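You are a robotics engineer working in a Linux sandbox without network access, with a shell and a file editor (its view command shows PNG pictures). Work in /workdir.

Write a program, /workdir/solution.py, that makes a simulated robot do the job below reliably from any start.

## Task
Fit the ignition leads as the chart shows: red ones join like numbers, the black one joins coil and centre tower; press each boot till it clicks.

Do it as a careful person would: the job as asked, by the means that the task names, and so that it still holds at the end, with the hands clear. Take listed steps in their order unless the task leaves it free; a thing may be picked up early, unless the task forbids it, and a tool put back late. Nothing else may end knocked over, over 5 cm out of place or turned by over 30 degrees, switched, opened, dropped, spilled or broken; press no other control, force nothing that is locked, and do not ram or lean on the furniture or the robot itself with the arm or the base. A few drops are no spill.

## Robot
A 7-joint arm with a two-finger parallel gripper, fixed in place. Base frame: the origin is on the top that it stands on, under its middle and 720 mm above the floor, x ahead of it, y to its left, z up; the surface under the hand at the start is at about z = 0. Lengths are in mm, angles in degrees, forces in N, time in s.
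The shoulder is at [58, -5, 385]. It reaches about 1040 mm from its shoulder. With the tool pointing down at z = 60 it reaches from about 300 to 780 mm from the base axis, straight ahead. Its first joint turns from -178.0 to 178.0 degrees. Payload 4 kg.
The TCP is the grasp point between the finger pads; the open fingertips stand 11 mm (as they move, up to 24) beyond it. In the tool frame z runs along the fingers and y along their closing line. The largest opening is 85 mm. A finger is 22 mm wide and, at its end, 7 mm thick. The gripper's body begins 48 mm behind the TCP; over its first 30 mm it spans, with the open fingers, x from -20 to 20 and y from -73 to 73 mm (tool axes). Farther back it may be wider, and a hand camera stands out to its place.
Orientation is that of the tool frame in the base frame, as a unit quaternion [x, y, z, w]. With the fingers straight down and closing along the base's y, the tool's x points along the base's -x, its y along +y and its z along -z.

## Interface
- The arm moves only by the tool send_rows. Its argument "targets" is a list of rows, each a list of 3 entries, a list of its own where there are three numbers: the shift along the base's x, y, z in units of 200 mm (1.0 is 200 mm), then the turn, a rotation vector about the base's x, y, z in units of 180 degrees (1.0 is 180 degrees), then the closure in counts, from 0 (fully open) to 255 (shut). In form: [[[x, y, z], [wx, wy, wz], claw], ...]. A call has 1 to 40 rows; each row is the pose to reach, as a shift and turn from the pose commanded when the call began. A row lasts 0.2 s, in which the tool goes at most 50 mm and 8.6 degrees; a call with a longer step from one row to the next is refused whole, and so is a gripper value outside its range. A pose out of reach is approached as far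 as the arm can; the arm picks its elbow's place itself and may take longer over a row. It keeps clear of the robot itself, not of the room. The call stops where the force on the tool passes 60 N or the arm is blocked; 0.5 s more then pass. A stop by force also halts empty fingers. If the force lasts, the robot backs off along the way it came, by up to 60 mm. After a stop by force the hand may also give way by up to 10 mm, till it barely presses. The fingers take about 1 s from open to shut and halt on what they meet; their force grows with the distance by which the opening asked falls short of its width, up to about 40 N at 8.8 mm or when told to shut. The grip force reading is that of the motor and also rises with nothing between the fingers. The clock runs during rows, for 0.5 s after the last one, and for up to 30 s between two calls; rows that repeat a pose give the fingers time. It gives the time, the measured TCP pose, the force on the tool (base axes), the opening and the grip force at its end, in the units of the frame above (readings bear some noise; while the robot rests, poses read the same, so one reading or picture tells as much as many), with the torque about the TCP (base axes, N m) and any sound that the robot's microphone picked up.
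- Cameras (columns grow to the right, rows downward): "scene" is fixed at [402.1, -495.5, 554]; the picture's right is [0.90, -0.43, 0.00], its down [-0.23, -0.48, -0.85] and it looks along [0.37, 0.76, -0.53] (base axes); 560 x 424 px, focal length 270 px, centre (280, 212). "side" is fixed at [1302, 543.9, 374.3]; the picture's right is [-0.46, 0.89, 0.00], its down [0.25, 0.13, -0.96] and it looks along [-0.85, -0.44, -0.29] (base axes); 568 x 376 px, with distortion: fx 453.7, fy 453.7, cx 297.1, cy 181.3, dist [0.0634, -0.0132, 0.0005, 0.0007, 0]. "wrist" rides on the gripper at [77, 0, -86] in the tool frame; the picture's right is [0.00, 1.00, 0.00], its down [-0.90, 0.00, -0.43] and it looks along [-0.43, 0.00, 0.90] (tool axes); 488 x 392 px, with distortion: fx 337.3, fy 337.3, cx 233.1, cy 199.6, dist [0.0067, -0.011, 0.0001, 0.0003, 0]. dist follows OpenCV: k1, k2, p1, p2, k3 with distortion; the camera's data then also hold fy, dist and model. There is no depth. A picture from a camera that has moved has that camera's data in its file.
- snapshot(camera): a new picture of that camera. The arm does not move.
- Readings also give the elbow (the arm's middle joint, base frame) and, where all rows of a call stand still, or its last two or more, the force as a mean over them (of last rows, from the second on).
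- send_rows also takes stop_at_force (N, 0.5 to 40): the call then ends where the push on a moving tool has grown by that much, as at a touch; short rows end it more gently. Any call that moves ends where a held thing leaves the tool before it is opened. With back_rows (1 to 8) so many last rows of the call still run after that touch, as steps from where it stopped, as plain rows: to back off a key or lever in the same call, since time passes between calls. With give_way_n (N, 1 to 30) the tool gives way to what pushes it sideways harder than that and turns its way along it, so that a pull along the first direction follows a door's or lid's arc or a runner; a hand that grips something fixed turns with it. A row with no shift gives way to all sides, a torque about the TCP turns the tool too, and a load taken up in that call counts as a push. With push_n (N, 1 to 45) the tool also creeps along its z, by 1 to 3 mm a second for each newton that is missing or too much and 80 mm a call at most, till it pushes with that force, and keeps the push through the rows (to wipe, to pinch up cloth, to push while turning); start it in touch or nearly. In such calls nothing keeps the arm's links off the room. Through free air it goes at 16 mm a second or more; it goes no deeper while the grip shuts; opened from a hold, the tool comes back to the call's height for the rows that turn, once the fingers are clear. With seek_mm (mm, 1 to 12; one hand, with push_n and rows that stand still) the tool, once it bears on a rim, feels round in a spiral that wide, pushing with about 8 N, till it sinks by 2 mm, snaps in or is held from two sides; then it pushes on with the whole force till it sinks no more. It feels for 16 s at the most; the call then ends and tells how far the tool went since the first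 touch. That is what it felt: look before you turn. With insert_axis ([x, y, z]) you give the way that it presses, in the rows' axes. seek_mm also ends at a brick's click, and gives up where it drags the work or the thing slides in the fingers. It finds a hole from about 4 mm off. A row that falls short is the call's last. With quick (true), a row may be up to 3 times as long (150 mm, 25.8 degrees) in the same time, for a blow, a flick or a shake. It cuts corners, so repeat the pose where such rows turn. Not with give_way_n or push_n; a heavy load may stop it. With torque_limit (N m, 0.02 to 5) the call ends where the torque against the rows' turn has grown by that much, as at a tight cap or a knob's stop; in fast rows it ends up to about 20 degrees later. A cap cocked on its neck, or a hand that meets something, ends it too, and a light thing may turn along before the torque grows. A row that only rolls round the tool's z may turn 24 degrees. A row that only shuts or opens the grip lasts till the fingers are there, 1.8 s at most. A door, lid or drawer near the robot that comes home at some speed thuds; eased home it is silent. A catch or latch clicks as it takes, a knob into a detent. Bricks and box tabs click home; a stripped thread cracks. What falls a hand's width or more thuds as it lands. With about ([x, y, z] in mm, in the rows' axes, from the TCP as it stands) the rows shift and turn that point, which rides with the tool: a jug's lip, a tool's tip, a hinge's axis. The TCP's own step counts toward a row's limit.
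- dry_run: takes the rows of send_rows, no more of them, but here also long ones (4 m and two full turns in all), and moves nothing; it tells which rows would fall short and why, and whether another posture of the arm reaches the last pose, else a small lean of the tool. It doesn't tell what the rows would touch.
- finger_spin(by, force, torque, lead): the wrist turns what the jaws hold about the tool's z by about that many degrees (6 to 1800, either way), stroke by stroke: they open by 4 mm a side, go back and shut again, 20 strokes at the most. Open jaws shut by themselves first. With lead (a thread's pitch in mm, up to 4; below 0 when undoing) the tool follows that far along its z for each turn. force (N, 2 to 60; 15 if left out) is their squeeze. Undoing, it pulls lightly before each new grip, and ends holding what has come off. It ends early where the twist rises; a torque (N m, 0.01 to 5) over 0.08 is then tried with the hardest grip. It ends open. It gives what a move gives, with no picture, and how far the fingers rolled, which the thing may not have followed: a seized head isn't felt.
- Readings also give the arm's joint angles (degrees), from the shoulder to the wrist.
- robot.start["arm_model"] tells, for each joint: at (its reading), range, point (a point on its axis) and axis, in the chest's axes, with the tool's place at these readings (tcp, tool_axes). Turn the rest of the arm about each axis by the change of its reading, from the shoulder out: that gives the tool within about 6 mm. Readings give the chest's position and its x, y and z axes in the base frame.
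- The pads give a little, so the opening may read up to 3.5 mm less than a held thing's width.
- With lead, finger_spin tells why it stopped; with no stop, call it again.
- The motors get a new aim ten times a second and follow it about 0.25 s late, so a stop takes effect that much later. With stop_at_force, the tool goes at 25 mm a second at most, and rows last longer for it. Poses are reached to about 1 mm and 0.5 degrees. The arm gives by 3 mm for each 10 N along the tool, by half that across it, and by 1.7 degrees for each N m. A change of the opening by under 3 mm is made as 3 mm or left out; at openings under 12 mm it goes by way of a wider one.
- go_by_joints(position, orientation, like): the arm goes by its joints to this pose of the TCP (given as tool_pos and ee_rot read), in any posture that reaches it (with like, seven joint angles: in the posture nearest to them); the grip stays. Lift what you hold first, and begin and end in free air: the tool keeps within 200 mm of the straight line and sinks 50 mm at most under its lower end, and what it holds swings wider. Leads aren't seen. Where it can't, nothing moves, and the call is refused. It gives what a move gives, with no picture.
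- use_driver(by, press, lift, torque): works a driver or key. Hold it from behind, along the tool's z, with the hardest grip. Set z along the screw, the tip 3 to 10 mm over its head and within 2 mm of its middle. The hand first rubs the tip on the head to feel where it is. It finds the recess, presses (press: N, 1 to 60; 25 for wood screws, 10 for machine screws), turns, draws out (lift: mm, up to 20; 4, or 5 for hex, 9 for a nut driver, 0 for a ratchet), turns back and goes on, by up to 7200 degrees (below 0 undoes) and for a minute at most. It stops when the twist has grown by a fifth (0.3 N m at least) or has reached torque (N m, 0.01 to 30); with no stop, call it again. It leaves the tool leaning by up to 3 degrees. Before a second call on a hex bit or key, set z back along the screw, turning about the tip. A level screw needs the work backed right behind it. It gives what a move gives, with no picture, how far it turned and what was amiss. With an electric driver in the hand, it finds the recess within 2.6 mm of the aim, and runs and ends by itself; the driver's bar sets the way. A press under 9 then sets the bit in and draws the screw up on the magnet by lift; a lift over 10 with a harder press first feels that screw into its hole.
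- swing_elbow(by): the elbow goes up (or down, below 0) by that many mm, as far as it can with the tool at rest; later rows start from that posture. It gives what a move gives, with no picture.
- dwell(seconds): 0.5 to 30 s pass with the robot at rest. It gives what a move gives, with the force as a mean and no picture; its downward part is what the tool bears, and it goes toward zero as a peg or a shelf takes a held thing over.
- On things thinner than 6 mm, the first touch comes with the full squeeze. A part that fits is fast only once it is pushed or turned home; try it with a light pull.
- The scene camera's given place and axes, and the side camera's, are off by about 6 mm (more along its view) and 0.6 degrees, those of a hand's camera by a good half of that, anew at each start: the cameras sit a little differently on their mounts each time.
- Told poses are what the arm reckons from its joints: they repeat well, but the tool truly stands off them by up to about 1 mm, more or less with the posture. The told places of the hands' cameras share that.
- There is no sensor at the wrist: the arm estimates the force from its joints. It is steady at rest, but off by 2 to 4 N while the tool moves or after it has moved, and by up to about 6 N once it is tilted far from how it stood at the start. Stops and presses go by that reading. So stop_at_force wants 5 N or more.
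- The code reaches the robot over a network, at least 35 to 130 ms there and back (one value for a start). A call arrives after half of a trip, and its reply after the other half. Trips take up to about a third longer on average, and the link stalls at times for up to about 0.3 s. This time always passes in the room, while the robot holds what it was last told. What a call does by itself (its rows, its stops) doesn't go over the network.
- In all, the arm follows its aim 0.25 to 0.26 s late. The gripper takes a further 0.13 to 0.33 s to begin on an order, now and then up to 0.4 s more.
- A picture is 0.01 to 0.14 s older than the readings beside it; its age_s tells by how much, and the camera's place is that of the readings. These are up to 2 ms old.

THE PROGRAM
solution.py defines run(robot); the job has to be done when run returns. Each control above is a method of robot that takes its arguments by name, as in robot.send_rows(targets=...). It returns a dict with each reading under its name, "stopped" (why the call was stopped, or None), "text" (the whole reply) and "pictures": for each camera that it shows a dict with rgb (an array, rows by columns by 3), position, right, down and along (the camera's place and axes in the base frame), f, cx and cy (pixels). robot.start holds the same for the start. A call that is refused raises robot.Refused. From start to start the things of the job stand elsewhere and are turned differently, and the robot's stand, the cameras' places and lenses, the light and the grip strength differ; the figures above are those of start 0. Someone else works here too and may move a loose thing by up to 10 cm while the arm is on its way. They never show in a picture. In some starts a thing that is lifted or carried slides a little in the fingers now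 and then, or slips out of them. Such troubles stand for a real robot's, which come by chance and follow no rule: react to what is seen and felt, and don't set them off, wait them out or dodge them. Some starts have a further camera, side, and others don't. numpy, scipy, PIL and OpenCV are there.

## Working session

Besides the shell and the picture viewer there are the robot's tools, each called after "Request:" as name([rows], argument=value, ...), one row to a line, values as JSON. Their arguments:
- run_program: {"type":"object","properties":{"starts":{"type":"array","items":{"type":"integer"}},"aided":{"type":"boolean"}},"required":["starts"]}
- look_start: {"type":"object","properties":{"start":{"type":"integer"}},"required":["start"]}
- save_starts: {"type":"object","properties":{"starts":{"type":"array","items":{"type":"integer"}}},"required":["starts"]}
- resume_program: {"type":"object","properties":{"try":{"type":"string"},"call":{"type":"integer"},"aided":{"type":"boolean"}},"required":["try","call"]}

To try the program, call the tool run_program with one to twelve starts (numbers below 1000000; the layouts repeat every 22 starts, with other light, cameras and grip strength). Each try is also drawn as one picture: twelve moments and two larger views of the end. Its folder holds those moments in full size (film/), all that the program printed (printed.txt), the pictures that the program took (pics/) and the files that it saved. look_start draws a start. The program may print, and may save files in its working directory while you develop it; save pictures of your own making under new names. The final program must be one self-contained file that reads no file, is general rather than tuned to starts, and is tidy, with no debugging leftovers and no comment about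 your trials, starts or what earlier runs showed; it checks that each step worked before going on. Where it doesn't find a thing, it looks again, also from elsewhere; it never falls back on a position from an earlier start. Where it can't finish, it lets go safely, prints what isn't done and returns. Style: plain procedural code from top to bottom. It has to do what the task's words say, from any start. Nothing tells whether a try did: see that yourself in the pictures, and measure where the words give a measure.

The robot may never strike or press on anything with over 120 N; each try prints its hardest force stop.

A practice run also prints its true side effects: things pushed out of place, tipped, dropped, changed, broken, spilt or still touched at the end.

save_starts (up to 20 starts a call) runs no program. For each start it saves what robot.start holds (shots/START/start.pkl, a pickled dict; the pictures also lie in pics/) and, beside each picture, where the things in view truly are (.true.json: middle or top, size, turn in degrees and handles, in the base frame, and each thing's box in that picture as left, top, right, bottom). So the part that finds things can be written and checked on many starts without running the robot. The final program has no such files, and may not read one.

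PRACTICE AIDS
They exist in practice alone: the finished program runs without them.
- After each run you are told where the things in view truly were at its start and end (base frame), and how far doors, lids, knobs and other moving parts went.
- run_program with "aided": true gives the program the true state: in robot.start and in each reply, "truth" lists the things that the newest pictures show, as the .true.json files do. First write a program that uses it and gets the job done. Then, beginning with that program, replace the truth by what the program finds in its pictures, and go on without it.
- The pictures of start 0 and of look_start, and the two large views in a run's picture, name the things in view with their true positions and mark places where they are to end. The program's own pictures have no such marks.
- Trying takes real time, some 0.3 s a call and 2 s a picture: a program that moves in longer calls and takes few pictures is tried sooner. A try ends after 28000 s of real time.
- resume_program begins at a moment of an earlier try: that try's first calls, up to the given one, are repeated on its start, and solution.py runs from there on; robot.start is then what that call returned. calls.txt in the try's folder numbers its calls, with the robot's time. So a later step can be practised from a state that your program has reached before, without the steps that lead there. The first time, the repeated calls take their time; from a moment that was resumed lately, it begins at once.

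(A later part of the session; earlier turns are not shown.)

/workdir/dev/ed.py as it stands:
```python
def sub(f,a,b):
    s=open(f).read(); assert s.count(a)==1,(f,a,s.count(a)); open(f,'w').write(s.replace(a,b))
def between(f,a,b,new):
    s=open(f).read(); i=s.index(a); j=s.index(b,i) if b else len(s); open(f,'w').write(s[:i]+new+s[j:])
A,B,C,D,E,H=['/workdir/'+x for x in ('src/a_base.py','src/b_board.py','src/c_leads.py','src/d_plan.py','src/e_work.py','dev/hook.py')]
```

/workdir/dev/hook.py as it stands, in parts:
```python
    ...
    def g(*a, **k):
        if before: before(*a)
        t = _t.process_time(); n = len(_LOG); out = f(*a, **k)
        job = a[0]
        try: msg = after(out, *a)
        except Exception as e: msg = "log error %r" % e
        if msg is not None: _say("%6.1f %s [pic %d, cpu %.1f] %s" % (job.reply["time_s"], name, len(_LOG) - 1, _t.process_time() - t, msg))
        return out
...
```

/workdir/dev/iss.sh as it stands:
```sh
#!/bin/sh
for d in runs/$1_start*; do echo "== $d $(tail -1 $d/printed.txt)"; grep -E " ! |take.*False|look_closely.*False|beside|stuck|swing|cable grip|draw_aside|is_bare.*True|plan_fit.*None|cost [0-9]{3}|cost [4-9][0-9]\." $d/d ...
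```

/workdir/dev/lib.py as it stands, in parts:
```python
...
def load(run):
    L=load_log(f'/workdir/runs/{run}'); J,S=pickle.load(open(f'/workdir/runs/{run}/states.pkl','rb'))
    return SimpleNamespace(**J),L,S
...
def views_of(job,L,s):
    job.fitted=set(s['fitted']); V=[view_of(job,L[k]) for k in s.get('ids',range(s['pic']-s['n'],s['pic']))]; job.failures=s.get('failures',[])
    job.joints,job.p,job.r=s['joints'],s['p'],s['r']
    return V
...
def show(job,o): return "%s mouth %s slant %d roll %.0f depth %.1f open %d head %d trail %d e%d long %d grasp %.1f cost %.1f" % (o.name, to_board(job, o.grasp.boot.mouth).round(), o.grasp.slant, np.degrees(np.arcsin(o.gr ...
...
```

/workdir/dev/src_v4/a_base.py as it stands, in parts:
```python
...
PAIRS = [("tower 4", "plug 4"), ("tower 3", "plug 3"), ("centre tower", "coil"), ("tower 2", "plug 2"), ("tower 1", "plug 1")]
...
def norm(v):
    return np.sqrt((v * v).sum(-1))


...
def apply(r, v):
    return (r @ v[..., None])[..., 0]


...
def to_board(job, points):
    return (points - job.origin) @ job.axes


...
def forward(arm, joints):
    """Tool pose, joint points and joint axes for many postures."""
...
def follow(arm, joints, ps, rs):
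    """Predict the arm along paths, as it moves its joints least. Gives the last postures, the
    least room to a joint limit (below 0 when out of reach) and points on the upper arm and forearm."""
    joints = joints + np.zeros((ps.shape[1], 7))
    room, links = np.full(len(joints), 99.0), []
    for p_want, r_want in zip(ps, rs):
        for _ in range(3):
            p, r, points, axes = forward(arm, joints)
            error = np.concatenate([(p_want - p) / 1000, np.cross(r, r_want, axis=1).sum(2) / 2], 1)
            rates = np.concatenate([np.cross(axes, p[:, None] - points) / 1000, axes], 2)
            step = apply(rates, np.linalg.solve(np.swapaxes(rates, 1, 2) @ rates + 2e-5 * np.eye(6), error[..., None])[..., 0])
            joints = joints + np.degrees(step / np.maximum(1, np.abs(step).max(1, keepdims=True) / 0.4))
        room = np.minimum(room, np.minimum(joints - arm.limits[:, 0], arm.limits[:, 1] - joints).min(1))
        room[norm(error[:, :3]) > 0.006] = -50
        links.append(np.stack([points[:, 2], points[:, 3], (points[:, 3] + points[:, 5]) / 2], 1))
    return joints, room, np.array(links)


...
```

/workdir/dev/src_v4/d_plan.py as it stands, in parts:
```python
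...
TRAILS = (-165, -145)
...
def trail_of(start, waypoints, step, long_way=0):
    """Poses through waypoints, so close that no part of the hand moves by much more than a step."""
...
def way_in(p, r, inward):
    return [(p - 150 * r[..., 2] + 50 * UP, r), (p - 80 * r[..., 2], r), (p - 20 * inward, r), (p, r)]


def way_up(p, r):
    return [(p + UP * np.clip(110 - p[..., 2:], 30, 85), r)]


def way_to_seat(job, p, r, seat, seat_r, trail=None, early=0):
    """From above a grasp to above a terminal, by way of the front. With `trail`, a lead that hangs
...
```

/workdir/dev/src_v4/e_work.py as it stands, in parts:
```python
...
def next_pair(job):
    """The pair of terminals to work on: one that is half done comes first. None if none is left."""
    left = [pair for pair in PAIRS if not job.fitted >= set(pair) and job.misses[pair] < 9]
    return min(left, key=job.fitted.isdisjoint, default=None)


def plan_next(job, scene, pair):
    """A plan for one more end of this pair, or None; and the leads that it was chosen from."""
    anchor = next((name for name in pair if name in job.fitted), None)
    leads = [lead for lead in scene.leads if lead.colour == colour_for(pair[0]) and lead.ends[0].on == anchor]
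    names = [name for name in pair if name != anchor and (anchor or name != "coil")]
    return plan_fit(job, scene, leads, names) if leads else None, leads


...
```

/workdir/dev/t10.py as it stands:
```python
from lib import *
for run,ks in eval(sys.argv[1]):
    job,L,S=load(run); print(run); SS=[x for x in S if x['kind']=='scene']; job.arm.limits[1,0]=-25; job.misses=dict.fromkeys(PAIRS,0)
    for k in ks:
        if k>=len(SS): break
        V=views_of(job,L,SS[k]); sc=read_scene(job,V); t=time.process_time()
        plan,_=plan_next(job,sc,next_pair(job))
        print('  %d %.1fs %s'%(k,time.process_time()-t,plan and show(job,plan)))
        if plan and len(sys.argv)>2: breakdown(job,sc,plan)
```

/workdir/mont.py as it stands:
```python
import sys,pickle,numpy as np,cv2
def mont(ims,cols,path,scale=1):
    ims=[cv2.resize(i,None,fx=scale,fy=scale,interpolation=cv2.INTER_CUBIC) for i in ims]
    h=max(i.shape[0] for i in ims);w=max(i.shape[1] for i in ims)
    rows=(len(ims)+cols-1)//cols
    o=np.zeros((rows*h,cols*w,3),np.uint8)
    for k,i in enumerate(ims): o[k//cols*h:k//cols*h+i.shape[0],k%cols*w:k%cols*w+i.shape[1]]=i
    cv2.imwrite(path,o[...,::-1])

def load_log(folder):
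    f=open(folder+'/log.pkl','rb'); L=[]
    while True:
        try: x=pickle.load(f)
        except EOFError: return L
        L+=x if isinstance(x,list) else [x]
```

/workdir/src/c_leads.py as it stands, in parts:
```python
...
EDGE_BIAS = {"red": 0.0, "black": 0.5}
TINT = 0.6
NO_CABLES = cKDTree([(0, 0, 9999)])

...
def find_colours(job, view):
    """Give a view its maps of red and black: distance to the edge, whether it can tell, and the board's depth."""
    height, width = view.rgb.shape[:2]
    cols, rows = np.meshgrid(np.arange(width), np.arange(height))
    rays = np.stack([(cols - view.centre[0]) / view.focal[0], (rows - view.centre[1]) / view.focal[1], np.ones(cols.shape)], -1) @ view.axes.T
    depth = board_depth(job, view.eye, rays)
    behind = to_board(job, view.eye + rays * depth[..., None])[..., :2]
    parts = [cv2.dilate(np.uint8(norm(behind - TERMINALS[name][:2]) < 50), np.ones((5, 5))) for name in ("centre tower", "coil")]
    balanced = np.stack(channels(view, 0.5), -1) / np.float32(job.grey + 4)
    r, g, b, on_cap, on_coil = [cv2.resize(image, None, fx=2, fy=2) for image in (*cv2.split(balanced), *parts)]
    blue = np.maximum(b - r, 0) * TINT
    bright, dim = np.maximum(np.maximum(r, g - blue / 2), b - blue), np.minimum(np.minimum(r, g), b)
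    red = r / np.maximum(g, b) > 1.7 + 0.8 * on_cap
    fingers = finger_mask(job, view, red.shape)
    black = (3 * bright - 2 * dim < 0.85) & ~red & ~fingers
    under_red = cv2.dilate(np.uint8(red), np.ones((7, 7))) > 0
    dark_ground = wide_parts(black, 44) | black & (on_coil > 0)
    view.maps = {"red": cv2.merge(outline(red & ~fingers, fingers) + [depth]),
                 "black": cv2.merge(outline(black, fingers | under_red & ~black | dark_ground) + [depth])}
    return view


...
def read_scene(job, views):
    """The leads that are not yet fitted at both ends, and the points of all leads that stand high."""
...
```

```bash
cd /workdir; sh dev/iss.sh 019 230 | sed -n 1,200p | awk '/^==/{p=($2 ~ /start(67|40|62|42|64|29|37|26|24)$/)} p'; grep -E "plan_fit" runs/019_start67/dev.txt | cut -c1-200
```

```text
== runs/019_start24 fitted 10 misses 0 time 667.8
== runs/019_start26 fitted 10 misses 0 time 651.7
== runs/019_start29 fitted 10 misses 0 time 662.3
== runs/019_start37 fitted 10 misses 0 time 619.8
== runs/019_start40 fitted 10 misses 0 time 714.7
 327.0 draw_aside [pic 43] [-0.1  1.   0. ]
 379.6   ! None ['row 10 (row 10: joint 5, 6 at its end ; short by 15.0 mm and 5.0 degrees)'] [-1.9 -0.4  1.6] [ -61.    46.5  -45.3   34.9 -175.  -117.4  -63.4] [-108.1  -25.   492.7]
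 438.6   ! None ['row 1 (row 1: joint 6, 7 at its end ; short by 12.0 mm and 1.0 degrees)'] [-1.7 -0.6  0.8] [ -45.3   59.6 -101.8   94.4 -121.6 -117.5  175.5] [  66.2 -137.1  360.2]
== runs/019_start42 fitted 10 misses 0 time 663.9
== runs/019_start62 fitted 10 misses 1 time 709.9
 310.5 draw_aside [pic 44] [-0.1  1.   0. ]
 311.7   ! stopped in row 2: FORCE [] [-0.6 -0.4  0.9] [-13.6  58.2  24.3 101.9 -67.5  17.7  48.6] [-146.6  -81.9   31.1]
 311.7 take [pic 44] False w 20.9 miss [ 0.9 -0.7 -3.9] held [ 5.2 -0.  35.2] 55.2
== runs/019_start64 fitted 10 misses 1 time 683.5
 250.7 press [pic 37] beside -5.4:-2,1,14
 255.2 press [pic 38] beside -3.7:-4,0,14
 497.9   ! stopped in row 5: the held thing left the tool [] [ 0.9  1.5 -1.8] [ -6.   71.2  37.8  50.  -24.6  50.9  21.2] [-317.6 -152.   109.6]
== runs/019_start67 fitted 10 misses 2 time 772.0
 324.4   ! None ['row 5 (row 5: joint 2, 7 at its end ; short by 5.0 mm and 6.0 degrees)'] [1.  2.5 0.9] [  29.8  126.1  143.1  109.5  -74.3  110.9 -175.2] [   2.4 -101.8  186.3]
 450.8 take [pic 59] False w 6.8 miss [-0.2  0.1  0.1] held [ 9.4 -0.  33.8] 44.9
  40.5 plan_fit [pic 10, cpu 1.0] plug 4 mouth [-333. -255.    8.] slant 35 roll 0 depth 6.5 open 30 head 80 trail -36 e0 long 0 grasp 1.0 cost 1.1
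 106.5 plan_fit [pic 18, cpu 0.2] tower 4 mouth [ 173. -231.    7.] slant 45 roll -19 depth 6.5 open 30 head 50 trail -171 e0 long 0 grasp 0.2 cost 14.9
 165.4 plan_fit [pic 26, cpu 0.7] plug 3 mouth [-270. -182.    8.] slant 45 roll 0 depth 6.5 open 30 head 90 trail -21 e0 long 0 grasp 0.0 cost 1.3
 230.2 plan_fit [pic 34, cpu 0.3] tower 3 mouth [ 142. -172.    6.] slant 45 roll -41 depth 6.5 open 30 head 50 trail -172 e0 long 0 grasp 5.5 cost 17.5
 290.0 plan_fit [pic 42, cpu 0.4] centre tower mouth [-126. -101.    8.] slant 25 roll 0 depth 6.5 open 30 head 110 trail -165 e1 long 0 grasp 2.1 cost 6.4
 363.8 plan_fit [pic 48, cpu 0.5] centre tower mouth [ 109. -360.  -14.] slant 35 roll -0 depth 6.5 open 30 head 110 trail -165 e0 long 0 grasp 1.0 cost 1.7
 429.9 plan_fit [pic 56, cpu 0.3] coil mouth [-221.  -13.  112.] slant 45 roll 37 depth 6.5 open 30 head 90 trail 180 e0 long 0 grasp 1.4 cost 4.3
 470.5 plan_fit [pic 63, cpu 0.3] coil mouth [-231.  -14.   85.] slant 45 roll 8 depth 6.5 open 30 head 90 trail 180 e0 long 0 grasp 0.0 cost 1.6
 529.6 plan_fit [pic 71, cpu 0.5] tower 2 mouth [ 129. -212.    8.] slant 25 roll -0 depth 6.5 open 30 head 110 trail -156 e0 long 0 grasp 2.4 cost 3.0
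 591.7 plan_fit [pic 78, cpu 0.2] plug 2 mouth [-315. -187.    7.] slant 45 roll 18 depth 6.5 open 30 head 100 trail -4 e0 long 0 grasp 0.2 cost 1.1
 650.7 plan_fit [pic 86, cpu 0.3] plug 1 mouth [-400. -143.    8.] slant 45 roll 0 depth 6.5 open 30 head 110 trail -16 e0 long 0 grasp 0.0 cost 3.8
 713.7 plan_fit [pic 94, cpu 0.3] tower 1 mouth [  19. -118.    7.] slant 45 roll -10 depth 6.5 open 30 head 100 trail 175 e0 long 0 grasp 0.1 cost 0.5
```

```bash
cd /workdir/dev; export OMP_NUM_THREADS=1 OPENBLAS_NUM_THREADS=1; python t10.py "[('019_start67',[4]),('019_start40',[5,6])]" 1; sed -n '/^ 290.0/,/^ 363/p' ../runs/019_start67/dev.txt | cut -c1-220;  sed -n '/^ 3[0-9][0-9]\./p;/^ 4[0-5][0-9]\./p' ../runs/019_start40/dev.txt | cut -c1-200
```

```text
019_start67
  4 0.4s centre tower mouth [-126. -101.    8.] slant 25 roll 0 depth 6.5 open 30 head 110 trail -165 e1 long 0 grasp 2.1 cost 6.4
     leg 0 [ -36. -101.  213.] hand 0.0 rigid 0.0 arm 357 low 262 room 15 [ -6.  24.  25. 130. -36.   5.  18.]
     leg 1 [ -65. -101.  100.] hand 0.0 rigid 0.0 arm 266 low 261 room 15 [-30.  43.  -3. 128. -32. -18.  16.]
     leg 2 [ -99. -101.   47.] hand 0.0 rigid 0.0 arm 206 low 275 room 19 [-33.  53.  -5. 121. -29. -20.  16.]
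     leg 3 [ -99. -101.   27.] hand 0.0 rigid 0.0 arm 187 low 298 room 25 [-33.  56.  -6. 120. -28. -23.  15.]
     leg 4 [ -99. -101.  110.] hand 0.0 rigid 0.0 arm 200 low 287 room 23 [-28.  43.   1. 122. -34. -10.  18.]
     leg 5 [ -23. -130.  200.] hand 4.0 rigid 0.0 arm 271 low 268 room 17 [   8.   30.   47.  128.  -70.   24. -115.]
     leg 6 [  -8. -113.  191.] hand 0.0 rigid 0.0 arm 379 low 270 room -11 [  47.   72.   82.  118.  -46.   42. -186.]
     leg 7 [ 12. -91. 179.] hand 0.0 rigid 0.0 arm 349 low 319 room -49 [  45.   97.   89.  100.  -36.   71. -224.]
     leg 8 [ 27. -74. 170.] hand 0.0 rigid 0.0 arm 333 low 257 room -72 [  53.  107.   94.  110.  -47.   67. -247.]
     leg 9 [  6. -18. 170.] hand 0.0 rigid 0.0 arm 324 low 256 room -71 [  47.  107.   92.  116.  -52.   58. -240.]
     leg 10 [  6. -18. 129.] hand 0.0 rigid 0.0 arm 314 low 230 room -69 [  48.  111.   88.  114.  -55.   58. -244.]
     leg 11 [ 24. -67. 146.] hand 0.0 rigid 0.0 arm 317 low 233 room -73 [  53.  109.   91.  110.  -49.   66. -248.]
     leg 12 [  46. -127.  196.] hand 0.0 rigid 0.0 arm 330 low 249 room -76 [  56.  104.   97.  105.  -41.   75. -251.]
019_start40
  5 0.2s coil mouth [-221.  -14.  113.] slant 55 roll 27 depth 6.5 open 30 head 100 trail 180 e0 long 1 grasp 11.9 cost 20.0
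     leg 0 [-171.  -83.  328.] hand 6.9 rigid 0.0 arm 275 low 236 room 10 [ -49.   60.  -78.   73.  -99. -104.  165.]
     leg 1 [-188.  -55.  216.] hand 1.5 rigid 0.0 arm 209 low 210 room 11 [-52.  68. -74.  81. -92. -95. 159.]
     leg 2 [-216.  -40.  153.] hand 0.4 rigid 0.0 arm 160 low 206 room 14 [-53.  74. -70.  78. -87. -90. 161.]
     leg 3 [-208.  -24.  145.] hand 0.3 rigid 0.0 arm 154 low 189 room 15 [-55.  75. -70.  81. -86. -90. 159.]
     leg 4 [-208.  -24.  175.] hand 2.7 rigid 0.0 arm 162 low 188 room 14 [-55.  72. -71.  81. -88. -91. 161.]
     leg 5 [  12. -130.  178.] hand 2.1 rigid 0.0 arm 151 low 191 room 13 [ -38.   70.  -75.  100. -105. -104.  157.]
     leg 6 [158. -75. 180.] hand 0.0 rigid 0.0 arm 152 low 291 room 13 [ -33.   71.  -79.  121. -118. -102.  152.]
     leg 7 [148. -15. 180.] hand 0.0 rigid 0.0 arm 168 low 266 room 15 [ -42.   70.  -80.  129. -116. -101.  153.]
     leg 8 [148. -15. 142.] hand 0.0 rigid 0.0 arm 141 low 260 room 16 [ -41.   75.  -75.  129. -110. -100.  151.]
     leg 9 [155. -57. 178.] hand 0.0 rigid 0.0 arm 146 low 271 room 15 [ -36.   71.  -79.  124. -117. -102.  152.]
     leg 10 [162. -96. 255.] hand 0.0 rigid 0.0 arm 175 low 286 room 9 [ -33.   63.  -86.  115. -127. -108.  156.]
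  6 0.5s plug 2 mouth [-296. -104.    8.] slant 45 roll 0 depth 6.5 open 30 head 100 trail -18 e0 long 0 grasp 0.0 cost 0.3
     leg 0 [-160.  -99.  182.] hand 0.0 rigid 0.0 arm 273 low 280 room 20 [-30.  41. -11. 123. -37. -35.  21.]
     leg 1 [-209. -101.   83.] hand 0.0 rigid 0.0 arm 166 low 284 room 23 [-33.  58. -11. 113. -29. -40.  18.]
     leg 2 [-266. -103.   46.] hand 0.0 rigid 0.0 arm 115 low 278 room 34 [-33.  65.  -9. 101. -29. -34.  21.]
     leg 3 [-266. -103.   26.] hand 0.0 rigid 0.0 arm 104 low 260 room 45 [-33.  68. -10. 100. -28. -36.  20.]
     leg 4 [-266. -103.  110.] hand 0.0 rigid 0.0 arm 112 low 273 room 42 [-32.  56.  -7. 103. -34. -28.  24.]
     leg 5 [-259. -130.  146.] hand 0.0 rigid 0.0 arm 176 low 340 room 43 [ 10.  72.  61.  68. -30.  50.  48.]
     leg 6 [-255.  -76.  170.] hand 0.0 rigid 0.0 arm 221 low 349 room 34 [ -1.  79.  57.  40. -12.  83.  81.]
     leg 7 [-265.  -17.  170.] hand 0.0 rigid 0.0 arm 208 low 353 room 36 [ -3.  77.  57.  48. -11.  75.  85.]
     leg 8 [-265.  -17.  105.] hand 0.0 rigid 0.0 arm 188 low 330 room 43 [ -4.  83.  56.  46. -13.  71.  82.]
     leg 9 [-257.  -63.  135.] hand 0.0 rigid 0.0 arm 196 low 338 room 38 [ -2.  82.  56.  41. -12.  79.  80.]
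     leg 10 [-248. -112.  205.] hand 0.0 rigid 0.0 arm 215 low 354 room 26 [ -1.  78.  57.  32. -11.  91.  80.]
 290.0 read_scene [pic 42, cpu 2.7] scene 4 high 1140
        red -8  0.96 [ 154. -151.    8.] z0.00 |  0.95 [-399. -143.    8.] z0.00
        red -5  0.95 [-424. -218.    8.] z0.00 |  0.94 [ 130. -212.    8.] z0.00
        black 3  0.94 [ 236. -101.    8.] z0.00 |  0.91 [-126. -101.    8.] z0.00
 290.0 plan_fit [pic 42, cpu 0.4] centre tower mouth [-126. -101.    8.] slant 25 roll 0 depth 6.5 open 30 head 110 trail -165 e1 long 0 grasp 2.1 cost 6.4
 304.6 look_closely [pic 44, cpu 0.3] True score 0.89 moved [ 1.3  1.1 -0. ] open 30 err [-0.   1.7  0.5] tilt 90 true 90
 309.6 take [pic 44, cpu 0.0] True w 16.8 miss [ 0.3  0.1 -0.3] held [16.5 -0.  28.8] 24.9
 324.4   ! None ['out of reach, approached as far as the arm can: row 5 (row 5: joint 2, 7 at its end (1 is at the shoulder); short by 5.0 mm and 6.0 degrees)'] [1.  2.5 0.9] [  29.8  126.1  143.1  109.5  -74.3  110.9 -1
 346.0 put_back [pic 44, cpu 0.0] 
 363.8 read_scene [pic 48, cpu 2.2] scene 5 high 966
 303.3 read_scene [pic 40, cpu 2.6] scene 4 high 943
 303.3 plan_fit [pic 40, cpu 0.4] centre tower mouth [-171. -104.    8.] slant 35 roll 0 depth 6.5 open 30 head 100 trail -165 e1 long 0 grasp 11.2 cost 12.3
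 318.9 look_closely [pic 43, cpu 0.4] True score 0.76 moved [-0.7 -0.4  0. ] open 30 err [-0.6 -0.6  0.5] tilt 90 true 90
 327.0 draw_aside [pic 43, cpu 0.0] [-0.1  1.   0. ]
 329.4 take [pic 43, cpu 0.0] True w 16.7 miss [0.1 0.1 0.2] held [12.5 -0.  31.4] 35.2
 351.0   above [pic 44]  w 16.7 true-model centre [-1.3  0.3 -1.5] tilt 1
 362.2 press [pic 44, cpu 0.0] home 3.3:0,1,-1 7.2:-1,0,0 10.0:0,1,2 14.1:0,1,3 15.6:0,1,9 16.9:-1,1,14 21.1:0,1,14*
 379.6   ! None ['out of reach, approached as far as the arm can: row 10 (row 10: joint 5, 6 at its end (1 is at the shoulder); short by 15.0 mm and 5.0 degrees)'] [-1.9 -0.4  1.6] [ -61.    46.5  -45
 385.9 read_scene [pic 48, cpu 2.7] scene 5 high 2062
 385.9 plan_fit [pic 48, cpu 0.3] coil mouth [-221.  -14.  113.] slant 55 roll 26 depth 6.5 open 30 head 100 trail 180 e0 long 1 grasp 11.0 cost 19.0
 405.1 look_closely [pic 50, cpu 0.2] True score 0.74 moved [-2.3 -1.7 -1.4] open 23 err [-0.9 -0.9 -0. ] tilt 35 true 35
 411.5 take [pic 50, cpu 0.0] True w 18.1 miss [-0.5  0.5 -0.3] held [ 6.1 -0.  35.6] 55.1
 418.8   above [pic 51]  w 18.1 true-model centre [ 1.4  0.1 -0.3] tilt 3
 428.6 press [pic 51, cpu 0.0] home 2.3:0,-1,0 5.9:-3,-1,1 8.8:-4,0,4 12.6:-2,0,6 14.4:-1,0,13 18.7:-2,1,11*
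 438.6   ! None ['out of reach, approached as far as the arm can: row 1 (row 1: joint 6, 7 at its end (1 is at the shoulder); short by 12.0 mm and 1.0 degrees)'] [-1.7 -0.6  0.8] [ -45.3   59.6 -101.8
```

```bash
cd /workdir/dev; export OMP_NUM_THREADS=1 OPENBLAS_NUM_THREADS=1; grep -l dry_run *.py; cat > t27.py <<'EOF'
from lib import *
job,L,S=load(sys.argv[1]); SS=[x for x in S if x['kind']=='scene']; job.arm.limits[1,0]=-25; job.misses=dict.fromkeys(PAIRS,0)
import lib; lib.TINT=0
V=views_of(job,L,SS[int(sys.argv[2])]); sc=read_scene(job,V)
o,_=plan_next(job,sc,next_pair(job)); g=o.grasp; print(show(job,o), g.joints)
lift=way_up(g.p,g.r)
for early in (0,1):
  for trail in TRAILS:
    carry=way_to_seat(job,*lift[0],o.seat,o.seat_r,trail,early)
    for step in (8,14,18,25):
        ps,rs=trail_of((g.p[None],g.r[None]),[(p[None],r[None]) for p,r in lift+carry],step)
        j=g.joints; J=[j]
        for p,r in zip(ps,rs):
            j=follow(job.arm,j,p[None],r[None])[0][0]; J.append(j)
        J=np.array(J); p,r,pts,axes=forward(job.arm,J); rates=np.concatenate([np.cross(axes,p[:,None]-pts)/1000,axes],2)
        sv=np.linalg.svd(rates,compute_uv=False)[:,-1]
        print(early,trail,step,J[-1].round(),'maxstep/14mm %.1f'%(np.abs(np.diff(J,axis=0)).max()*14/step),'min sv %.3f'%sv.min(),J[sv.argmin()].round())
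EOF
python t27.py 019_start67 4
```

```text
centre tower mouth [-126. -101.    8.] slant 25 roll 0 depth 6.5 open 30 head 110 trail -165 e1 long 0 grasp 2.1 cost 6.4 [-34.3  56.3  -7.2 120.  -29.8 -23.6  17.1]
0 -165 8 [  38.   76.   58.  115. -176.  -37. -115.] maxstep/14mm 16.7 min sv 0.011 [-28.  33.   0. 125. -92.  -4. -17.]
0 -165 14 [  38.   75.   58.  115. -175.  -37. -116.] maxstep/14mm 14.8 min sv 0.011 [-28.  33.   0. 125. -92.  -4. -17.]
0 -165 18 [  37.   75.   58.  115. -175.  -37. -116.] maxstep/14mm 15.8 min sv 0.010 [-27.  33.   0. 125. -91.  -3. -17.]
0 -165 25 [  37.   75.   57.  115. -174.  -37. -117.] maxstep/14mm 13.7 min sv 0.015 [-29.  33.  -1. 125. -84.  -5. -19.]
0 -145 8 [  41.   82.   66.  116. -192.  -38.  -99.] maxstep/14mm 28.8 min sv 0.027 [ -4.  26.  28. 133. -98.   9. -74.]
0 -145 14 [  42.   82.   67.  116. -193.  -38.  -98.] maxstep/14mm 27.4 min sv 0.027 [-29.  33.   2. 125. -74.   2. -16.]
0 -145 18 [  42.   83.   67.  116. -194.  -38.  -97.] maxstep/14mm 20.8 min sv 0.027 [ -4.  26.  28. 133. -98.   9. -74.]
0 -145 25 [  41.   82.   66.  116. -192.  -38.  -99.] maxstep/14mm 19.4 min sv 0.028 [-26.  33.   7. 125. -76.   5. -19.]
1 -165 8 [  27.   65.   39.  115. -146.  -43. -145.] maxstep/14mm 10.9 min sv 0.011 [-28.  33.   0. 125. -92.  -4. -17.]
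1 -165 14 [  28.   65.   41.  115. -148.  -43. -143.] maxstep/14mm 10.3 min sv 0.011 [-28.  33.   0. 125. -92.  -4. -17.]
1 -165 18 [  29.   66.   42.  115. -149.  -42. -141.] maxstep/14mm 10.3 min sv 0.010 [-27.  33.   0. 125. -91.  -3. -17.]
1 -165 25 [  29.   66.   42.  115. -150.  -42. -141.] maxstep/14mm 10.1 min sv 0.015 [-29.  33.  -1. 125. -84.  -5. -19.]
1 -145 8 [  47.  110.   95.  116.  -55.   61. -237.] maxstep/14mm 9.0 min sv 0.027 [-28.  33.   4. 125. -74.   4. -18.]
1 -145 14 [  47.  110.   95.  116.  -55.   61. -237.] maxstep/14mm 9.3 min sv 0.027 [-29.  33.   2. 125. -74.   2. -16.]
1 -145 18 [  47.  110.   96.  116.  -55.   61. -237.] maxstep/14mm 9.1 min sv 0.027 [-27.  33.   5. 125. -75.   4. -18.]
1 -145 25 [  47.  110.   96.  116.  -55.   62. -237.] maxstep/14mm 8.7 min sv 0.028 [-26.  33.   7. 125. -76.   5. -19.]
```

```bash
cd /workdir && cat > /tmp/e.py <<'EOF'
exec(open('dev/ed.py').read())
sub(C,'''    blue = np.maximum(b - r, 0) * TINT
''','''    blue = np.maximum(b - r, 0) / 2
''')
sub(C,'TINT = 0.6\n','')
sub(A,'''    least room to a joint limit (below 0 when out of reach) and points on the upper arm and forearm."""''',
'''    least room to a joint limit or a singularity (below 0 when out of reach) and points on the arm's links."""''')
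sub(A,'''            step = apply(rates, np.linalg.solve(np.swapaxes(rates, 1, 2) @ rates + 2e-5 * np.eye(6), error[..., None])[..., 0])
''','''            ease = np.swapaxes(rates, 1, 2) @ rates + 2e-5 * np.eye(6)
            step = apply(rates, np.linalg.solve(ease, error[..., None])[..., 0])
''')
sub(A,'''        room[norm(error[:, :3]) > 0.006] = -50
''','''        room = np.minimum(room, 2 + SING * np.sqrt(np.linalg.eigvalsh(ease)[:, 0]))
        room[norm(error[:, :3]) > 0.006] = -50
''')
sub(A,'UP = np','SING = 250\nUP = np')
EOF
python /tmp/e.py; cd dev; cat > t28.py <<'EOF'
from lib import *
import os, lib
def minsv(job,o):
    g=o.grasp; lift=way_up(g.p,g.r); carry=way_to_seat(job,*lift[0],o.seat,o.seat_r,o.trail if o.hangs_free else None,o.early)
    out=[]; j=job.joints; last=(job.p,job.r)
    for way,lw in ((way_in(g.p,g.r,g.inward),g.long_way),(lift+carry,0)):
        ps,rs=trail_of((last[0][None],last[1][None]),[(p[None],r[None]) for p,r in way],14,lw); last=way[-1]; J=[j]
        for p,r in zip(ps,rs):
            j=follow(job.arm,j,p[None],r[None])[0][0]; J.append(j)
        J=np.array(J); p,r,pts,axes=forward(job.arm,J); rates=np.concatenate([np.cross(axes,p[:,None]-pts)/1000,axes],2)
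        sv=np.linalg.svd(rates,compute_uv=False)[:,-1]; out.append('%.3f%s'%(sv.min(),J[sv.argmin()].round().astype(int)[1:6] if sv.min()<.045 else ''))
    return ' '.join(out)
for run in sys.argv[1:]:
    job,L,S=load(run); SS=[x for x in S if x['kind']=='scene']; job.misses=dict.fromkeys(PAIRS,0); print(run)
    for k,s in enumerate(SS):
        V=views_of(job,L,s); sc=read_scene(job,V); txt=[]
        for lib.SING in (1e5,250):
            o,_=plan_next(job,sc,next_pair(job))
            txt.append(o and '%s %s s%d h%d t%d e%d l%d c%.1f sv %s'%(o.name,to_board(job,o.grasp.boot.mouth).round()[:2],o.grasp.slant,o.heading,o.trail,o.early,o.grasp.long_way,o.cost,minsv(job,o)))
        print(' ',k,txt[0], '' if txt[0]==txt[1] else '\n       -> '+txt[1])
EOF
export OMP_NUM_THREADS=1 OPENBLAS_NUM_THREADS=1; python t28.py 019_start67 019_start42 > /tmp/o1 2>&1 & python t28.py 019_start40 019_start29 > /tmp/o2 2>&1; wait; cat /tmp/o1 /tmp/o2
```

```text
019_start67
  0 plug 4 [-333. -255.] s35 h80 t-36 e0 l0 c1.1 sv 0.118 0.118 
  1 tower 4 [ 173. -231.] s45 h50 t-171 e0 l0 c15.0 sv 0.121 0.164 
  2 plug 3 [-270. -182.] s45 h90 t-21 e0 l0 c1.3 sv 0.118 0.125 
  3 tower 3 [ 142. -172.] s45 h50 t-172 e0 l0 c17.5 sv 0.122 0.140 
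  4 centre tower [-126. -101.] s25 h110 t-165 e1 l0 c6.4 sv 0.068 0.006[ 33   9 126 -87   1] 
       -> centre tower [-126. -101.] s25 h110 t-165 e1 l0 c14.3 sv 0.068 0.006[ 33   9 126 -87   1]
  5 centre tower [ 109. -360.] s35 h110 t-165 e1 l0 c2.0 sv 0.122 0.159 
  6 coil [-221.  -13.] s45 h90 t180 e0 l0 c4.5 sv 0.122 0.177 
  7 coil [-231.  -14.] s45 h90 t180 e0 l0 c1.9 sv 0.109 0.142 
  8 tower 2 [ 129. -212.] s25 h100 t-156 e0 l0 c3.0 sv 0.122 0.198 
  9 plug 2 [-315. -187.] s45 h100 t-4 e0 l0 c1.1 sv 0.109 0.110 
  10 plug 1 [-400. -143.] s45 h110 t-16 e0 l0 c3.8 sv 0.116 0.100 
  11 tower 1 [  19. -118.] s45 h100 t175 e0 l0 c0.5 sv 0.121 0.198 
019_start42
  0 tower 4 [ 292. -143.] s35 h140 t-107 e0 l0 c-10.7 sv 0.105 0.167 
  1 plug 4 [  17. -339.] s45 h90 t8 e0 l0 c0.7 sv 0.104 0.131 
  2 plug 3 [-449. -138.] s35 h100 t-24 e0 l0 c17.7 sv 0.078 0.078 
  3 tower 3 [ 141. -170.] s45 h60 t-172 e0 l0 c19.7 sv 0.105 0.130 
  4 centre tower [-150.  -90.] s25 h110 t-145 e0 l0 c2.6 sv 0.104 0.022[ 41  53 128 -90   8] 
       -> centre tower [ 212. -122.] s35 h110 t-165 e0 l0 c5.2 sv 0.105 0.164
  5 coil [-224.  -34.] s45 h100 t180 e0 l0 c7.8 sv 0.087 0.129 
  6 tower 2 [  30. -269.] s35 h100 t-162 e0 l0 c4.3 sv 0.097 0.138 
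  7 plug 2 [-336. -151.] s45 h110 t-4 e0 l0 c1.5 sv 0.041[ 86  38  18 -21  72] 0.064 
       -> plug 2 [-336. -151.] s45 h110 t-4 e0 l0 c1.7 sv 0.077 0.089
  8 tower 1 [ 201. -202.] s45 h100 t-145 e0 l0 c11.1 sv 0.104 0.175 
  9 plug 1 [-328. -250.] s45 h120 t-4 e0 l0 c2.4 sv 0.072 0.081 
019_start40
  0 plug 4 [-345. -264.] s45 h80 t-37 e0 l0 c5.7 sv 0.052 0.052 
       -> plug 4 [-345. -264.] s45 h80 t-37 e0 l0 c5.9 sv 0.052 0.052
  1 tower 4 [ 168. -239.] s35 h130 t-171 e0 l0 c14.8 sv 0.095 0.127 
  2 plug 3 [-387. -158.] s15 h100 t-14 e0 l0 c-0.8 sv 0.050 0.050 
       -> plug 3 [-387. -158.] s15 h100 t-14 e0 l0 c-0.6 sv 0.050 0.050
  3 tower 3 [ 154. -121.] s55 h50 t-172 e0 l0 c13.5 sv 0.095 0.151 
  4 centre tower [-171. -104.] s35 h100 t-165 e1 l0 c16.4 sv 0.039[ 27  18 128 -64  -6] 0.034[ 39  -7 117 -91 -11] 
       -> centre tower [-171. -104.] s35 h100 t-165 e1 l0 c17.7 sv 0.039[ 27  18 128 -64  -6] 0.034[ 39  -7 117 -91 -11]
  5 coil [-221.  -14.] s55 h100 t180 e0 l1 c19.0 sv 0.094 0.177 
  6 plug 2 [-296. -104.] s45 h100 t-18 e0 l0 c0.3 sv 0.053 0.083 
  7 tower 2 [  85. -126.] s45 h120 t175 e0 l0 c0.8 sv 0.096 0.191 
  8 plug 1 [-429. -221.] s45 h110 t-25 e0 l0 c10.9 sv 0.042[ 72  27  71 -70   0] 0.049 
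       -> plug 1 [-429. -221.] s45 h110 t-25 e0 l0 c12.0 sv 0.042[ 72  27  71 -70   0] 0.049
  9 tower 1 [  -7. -168.] s45 h100 t175 e0 l0 c0.7 sv 0.095 0.165 
019_start29
  0 plug 4 [-308. -171.] s45 h80 t-35 e0 l0 c4.5 sv 0.098 0.123 
  1 tower 4 [ 179. -252.] s45 h50 t-171 e0 l0 c11.2 sv 0.120 0.153 
  2 plug 3 [-416. -148.] s35 h90 t-20 e0 l0 c1.2 sv 0.087 0.087 
  3 tower 3 [ 156. -127.] s35 h60 t-172 e0 l0 c30.2 sv 0.120 0.140 
  4 centre tower [-148. -101.] s25 h110 t-165 e1 l0 c13.2 sv 0.048 0.031[ 37 -13 122 -89 -11] 
       -> centre tower [-148. -101.] s25 h110 t-165 e1 l0 c14.8 sv 0.048 0.031[ 37 -13 122 -89 -11]
  5 coil [-230.  -15.] s45 h70 t180 e0 l0 c5.1 sv 0.120 0.157 
  6 plug 2 [-381. -186.] s45 h100 t-23 e0 l0 c1.7 sv 0.095 0.095 
  7 tower 2 [  72. -165.] s45 h80 t175 e0 l0 c3.2 sv 0.118 0.189 
  8 plug 1 [-237. -251.] s45 h110 t-18 e0 l0 c4.8 sv 0.121 0.099 
  9 tower 1 [  16. -118.] s45 h100 t175 e0 l0 c0.4 sv 0.120 0.194 
```

```bash
cd /workdir && sed -i 's/2 + SING \* np.sqrt(np.linalg.eigvalsh(ease)\[:, 0\])/SING * np.sqrt(np.linalg.eigvalsh(ease)[:, 0]) - 5/' src/a_base.py && cd dev && sed -i 's/(1e5,250)/(1e5,420)/; s/for k,s in enumerate(SS):/for k,s in enumerate(SS):\n        if "coil" in s["fitted"] or "centre tower" in s["fitted"] or len(s["fitted"])<4: continue/' t28.py; export OMP_NUM_THREADS=1 OPENBLAS_NUM_THREADS=1; cd ../runs; A=$(ls -d 019*); B=$(ls -d 017*); cd ../dev; python t28.py $A > /tmp/o1 2>&1 & python t28.py $B > /tmp/o2 2>&1; wait; cat /tmp/o1 /tmp/o2 | cut -c1-170
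```

```text
019_start24
  4 centre tower [222. -95.] s45 h110 t-165 e0 l0 c6.4 sv 0.120 0.144 
019_start26
  4 centre tower [-104.  -90.] s25 h130 t-165 e0 l0 c16.4 sv 0.100 0.040[ 41  63 135 -94  15] 
019_start29
  4 centre tower [-148. -101.] s25 h110 t-165 e1 l0 c13.2 sv 0.048 0.031[ 37 -13 122 -89 -11] 
       -> centre tower [-148. -101.] s25 h110 t-165 e1 l0 c14.8 sv 0.048 0.031[ 37 -13 122 -89 -11]
019_start34
  5 centre tower [-150.  -48.] s25 h70 t-165 e0 l0 c35.1 sv 0.151 0.019[ 28  32 131 -79   5] 
       -> centre tower [-150.  -48.] s15 h70 t-165 e1 l0 c47.5 sv 0.158 0.041[ 32   2 127 -65  -5]
  6 centre tower [-150.  -48.] s15 h70 t-165 e1 l0 c31.5 sv 0.172 0.060 
  7 centre tower [-150.  -48.] s25 h70 t-165 e0 l0 c36.0 sv 0.154 0.019[ 28  34 131 -81   6] 
       -> centre tower [-150.  -48.] s15 h70 t-165 e1 l0 c50.8 sv 0.158 0.035[ 32   2 127 -68  -4]
  8 centre tower [-150.  -48.] s15 h70 t-165 e1 l0 c37.0 sv 0.172 0.062 
  9 centre tower [-150.  -48.] s25 h70 t-165 e0 l0 c41.9 sv 0.153 0.019[ 28  34 131 -81   6] 
       -> centre tower [-150.  -48.] s15 h70 t-165 e1 l0 c55.6 sv 0.158 0.035[ 32   1 127 -68  -4]
  10 centre tower [-150.  -48.] s25 h70 t-165 e0 l0 c34.4 sv 0.156 0.043[ 42  39 133 -85 -16] 
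  11 centre tower [-150.  -48.] s25 h70 t-165 e0 l0 c58.1 sv 0.146 0.019[ 28  33 131 -81   5] 
       -> centre tower [-150.  -48.] s15 h70 t-165 e1 l0 c68.7 sv 0.158 0.039[ 32   3 127 -66  -5]
  12 centre tower [-150.  -48.] s15 h70 t-165 e1 l0 c49.8 sv 0.172 0.061 
  13 centre tower [-150.  -48.] s25 h60 t-165 e0 l0 c64.9 sv 0.157 0.017[ 32  40 131 -81   3] 
       -> centre tower [-150.  -48.] s15 h70 t-165 e1 l0 c69.2 sv 0.159 0.029[ 32   4 127 -72  -3]
  14 centre tower [-150.  -48.] s25 h70 t-165 e0 l0 c50.7 sv 0.154 0.040[ 42  41 133 -85 -16] 
  15 centre tower [-150.  -48.] s25 h70 t-165 e0 l0 c52.4 sv 0.151 0.020[ 28  31 131 -78   4] 
       -> centre tower [-150.  -48.] s15 h70 t-165 e1 l0 c65.2 sv 0.159 0.044[ 32   0 127 -63  -6]
  16 centre tower [-150.  -48.] s15 h70 t-165 e1 l0 c51.5 sv 0.172 0.062 
  17 centre tower [-150.  -71.] s25 h60 t-165 e0 l0 c52.8 sv 0.071 0.015[ 32  40 131 -82   3] 
       -> centre tower [-150.  -71.] s25 h100 t-145 e1 l0 c69.3 sv 0.071 0.020[ 27  33 135 -75  -1]
  18 centre tower [-150.  -71.] s25 h70 t-165 e0 l0 c39.3 sv 0.122 0.031[ 28  26 132 -68  -4] 
       -> centre tower [-150.  -71.] s25 h70 t-165 e0 l0 c40.9 sv 0.122 0.031[ 28  26 132 -68  -4]
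019_start37
  4 centre tower [ 194. -131.] s35 h80 t-165 e1 l0 c11.9 sv 0.109 0.065 
019_start40
  4 centre tower [-171. -104.] s35 h100 t-165 e1 l0 c16.4 sv 0.039[ 27  18 128 -64  -6] 0.034[ 39  -7 117 -91 -11] 
       -> centre tower [-171. -104.] s35 h100 t-165 e1 l0 c18.3 sv 0.039[ 27  18 128 -64  -6] 0.034[ 39  -7 117 -91 -11]
019_start42
  4 centre tower [-150.  -90.] s25 h110 t-145 e0 l0 c2.6 sv 0.104 0.022[ 41  53 128 -90   8] 
       -> centre tower [ 212. -122.] s35 h110 t-165 e0 l0 c5.2 sv 0.105 0.164
019_start43
  15 centre tower [ 230. -116.] s45 h90 t-165 e0 l0 c0.6 sv 0.113 0.104 
019_start56
  5 centre tower [203. -90.] s25 h70 t-165 e1 l0 c142.3 sv 0.159 0.072 
  6 centre tower [203. -90.] s25 h50 t-165 e1 l0 c72.5 sv 0.173 0.058 
019_start62
  4 centre tower [-171. -103.] s15 h110 t-165 e1 l0 c11.1 sv 0.092 0.044[  32   38  129 -113    2] 
  5 centre tower [191. -90.] s35 h110 t-165 e0 l0 c35.4 sv 0.094 0.141 
019_start64
  4 centre tower [-149.  -90.] s25 h110 t-145 e0 l0 c2.4 sv 0.076 0.031[ 46  60 129 -97   9] 
       -> centre tower [-149.  -90.] s25 h120 t-145 e0 l0 c3.8 sv 0.076 0.044[  42   58  130 -100   13]
019_start67
  4 centre tower [-126. -101.] s25 h110 t-165 e1 l0 c6.4 sv 0.068 0.006[ 33   9 126 -87   1] 
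       -> centre tower [ 236. -101.] s55 h90 t-165 e0 l0 c38.2 sv 0.121 0.192
  5 centre tower [ 109. -360.] s35 h110 t-165 e1 l0 c2.0 sv 0.122 0.159 
017_start0
  4 centre tower [ 197. -124.] s45 h90 t-165 e1 l0 c0.0 sv 0.112 0.110 
017_start13
  4 centre tower [-130. -105.] s25 h110 t-165 e1 l0 c5.7 sv 0.064 0.015[ 30  -2 128 -92  -5] 
       -> centre tower [-130. -105.] s25 h110 t-165 e1 l0 c15.0 sv 0.064 0.015[ 30  -2 128 -92  -5]
017_start14
  5 centre tower [ 211. -100.] s45 h70 t-165 e1 l0 c12.3 sv 0.068 0.065 
017_start16
  4 centre tower [208. -96.] s35 h70 t-165 e1 l0 c10.1 sv 0.092 0.077 
017_start17
  4 centre tower [ -98. -111.] s25 h110 t-165 e1 l0 c2.4 sv 0.040[ 29  27 131 -61   1] 0.034[ 34  -9 125 -91 -12] 
       -> centre tower [ -98. -111.] s25 h110 t-165 e0 l0 c4.3 sv 0.040[ 29  27 131 -61   1] 0.034[ 34  -9 125 -91 -12]
017_start18
  4 centre tower [189. -89.] s35 h110 t-165 e0 l0 c26.1 sv 0.098 0.139 
  5 centre tower [188. -89.] s35 h120 t-165 e1 l0 c30.6 sv 0.095 0.137 
  6 centre tower [187. -89.] s45 h100 t-165 e0 l0 c30.1 sv 0.097 0.191 
  7 centre tower [-170.  -80.] s25 h110 t-145 e0 l0 c35.1 sv 0.141 0.028[ 28  18 129 -71  -4] 
       -> centre tower [-170.  -80.] s25 h110 t-145 e0 l0 c38.1 sv 0.141 0.028[ 28  18 129 -71  -4]
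  8 centre tower [-171.  -88.] s35 h110 t-165 e1 l0 c28.7 sv 0.029[ 29  33 128 -71  -2] 0.030[ 39  -1 118 -87 -10] 
       -> centre tower [-171.  -88.] s35 h110 t-165 e1 l0 c35.4 sv 0.029[ 29  33 128 -71  -2] 0.030[ 39  -1 118 -87 -10]
  9 centre tower [192. -97.] s45 h100 t-145 e0 l0 c32.8 sv 0.141 0.122 
017_start21
  5 centre tower [ 230. -117.] s45 h90 t-165 e0 l0 c3.4 sv 0.096 0.105 
017_start3
  4 centre tower [196. -95.] s35 h70 t-165 e1 l0 c12.2 sv 0.111 0.080 
017_start5
  4 centre tower [ 196. -127.] s45 h80 t-165 e1 l0 c11.8 sv 0.054 0.049 
       -> centre tower [ 196. -127.] s45 h80 t-165 e1 l0 c13.4 sv 0.054 0.049
017_start8
  4 centre tower [-171.  -91.] s15 h80 t-165 e1 l0 c15.6 sv 0.088 0.039[  33   40  129 -110    3] 
017_start9
  5 centre tower [222. -91.] s55 h90 t-165 e0 l0 c14.1 sv 0.082 0.177 
```

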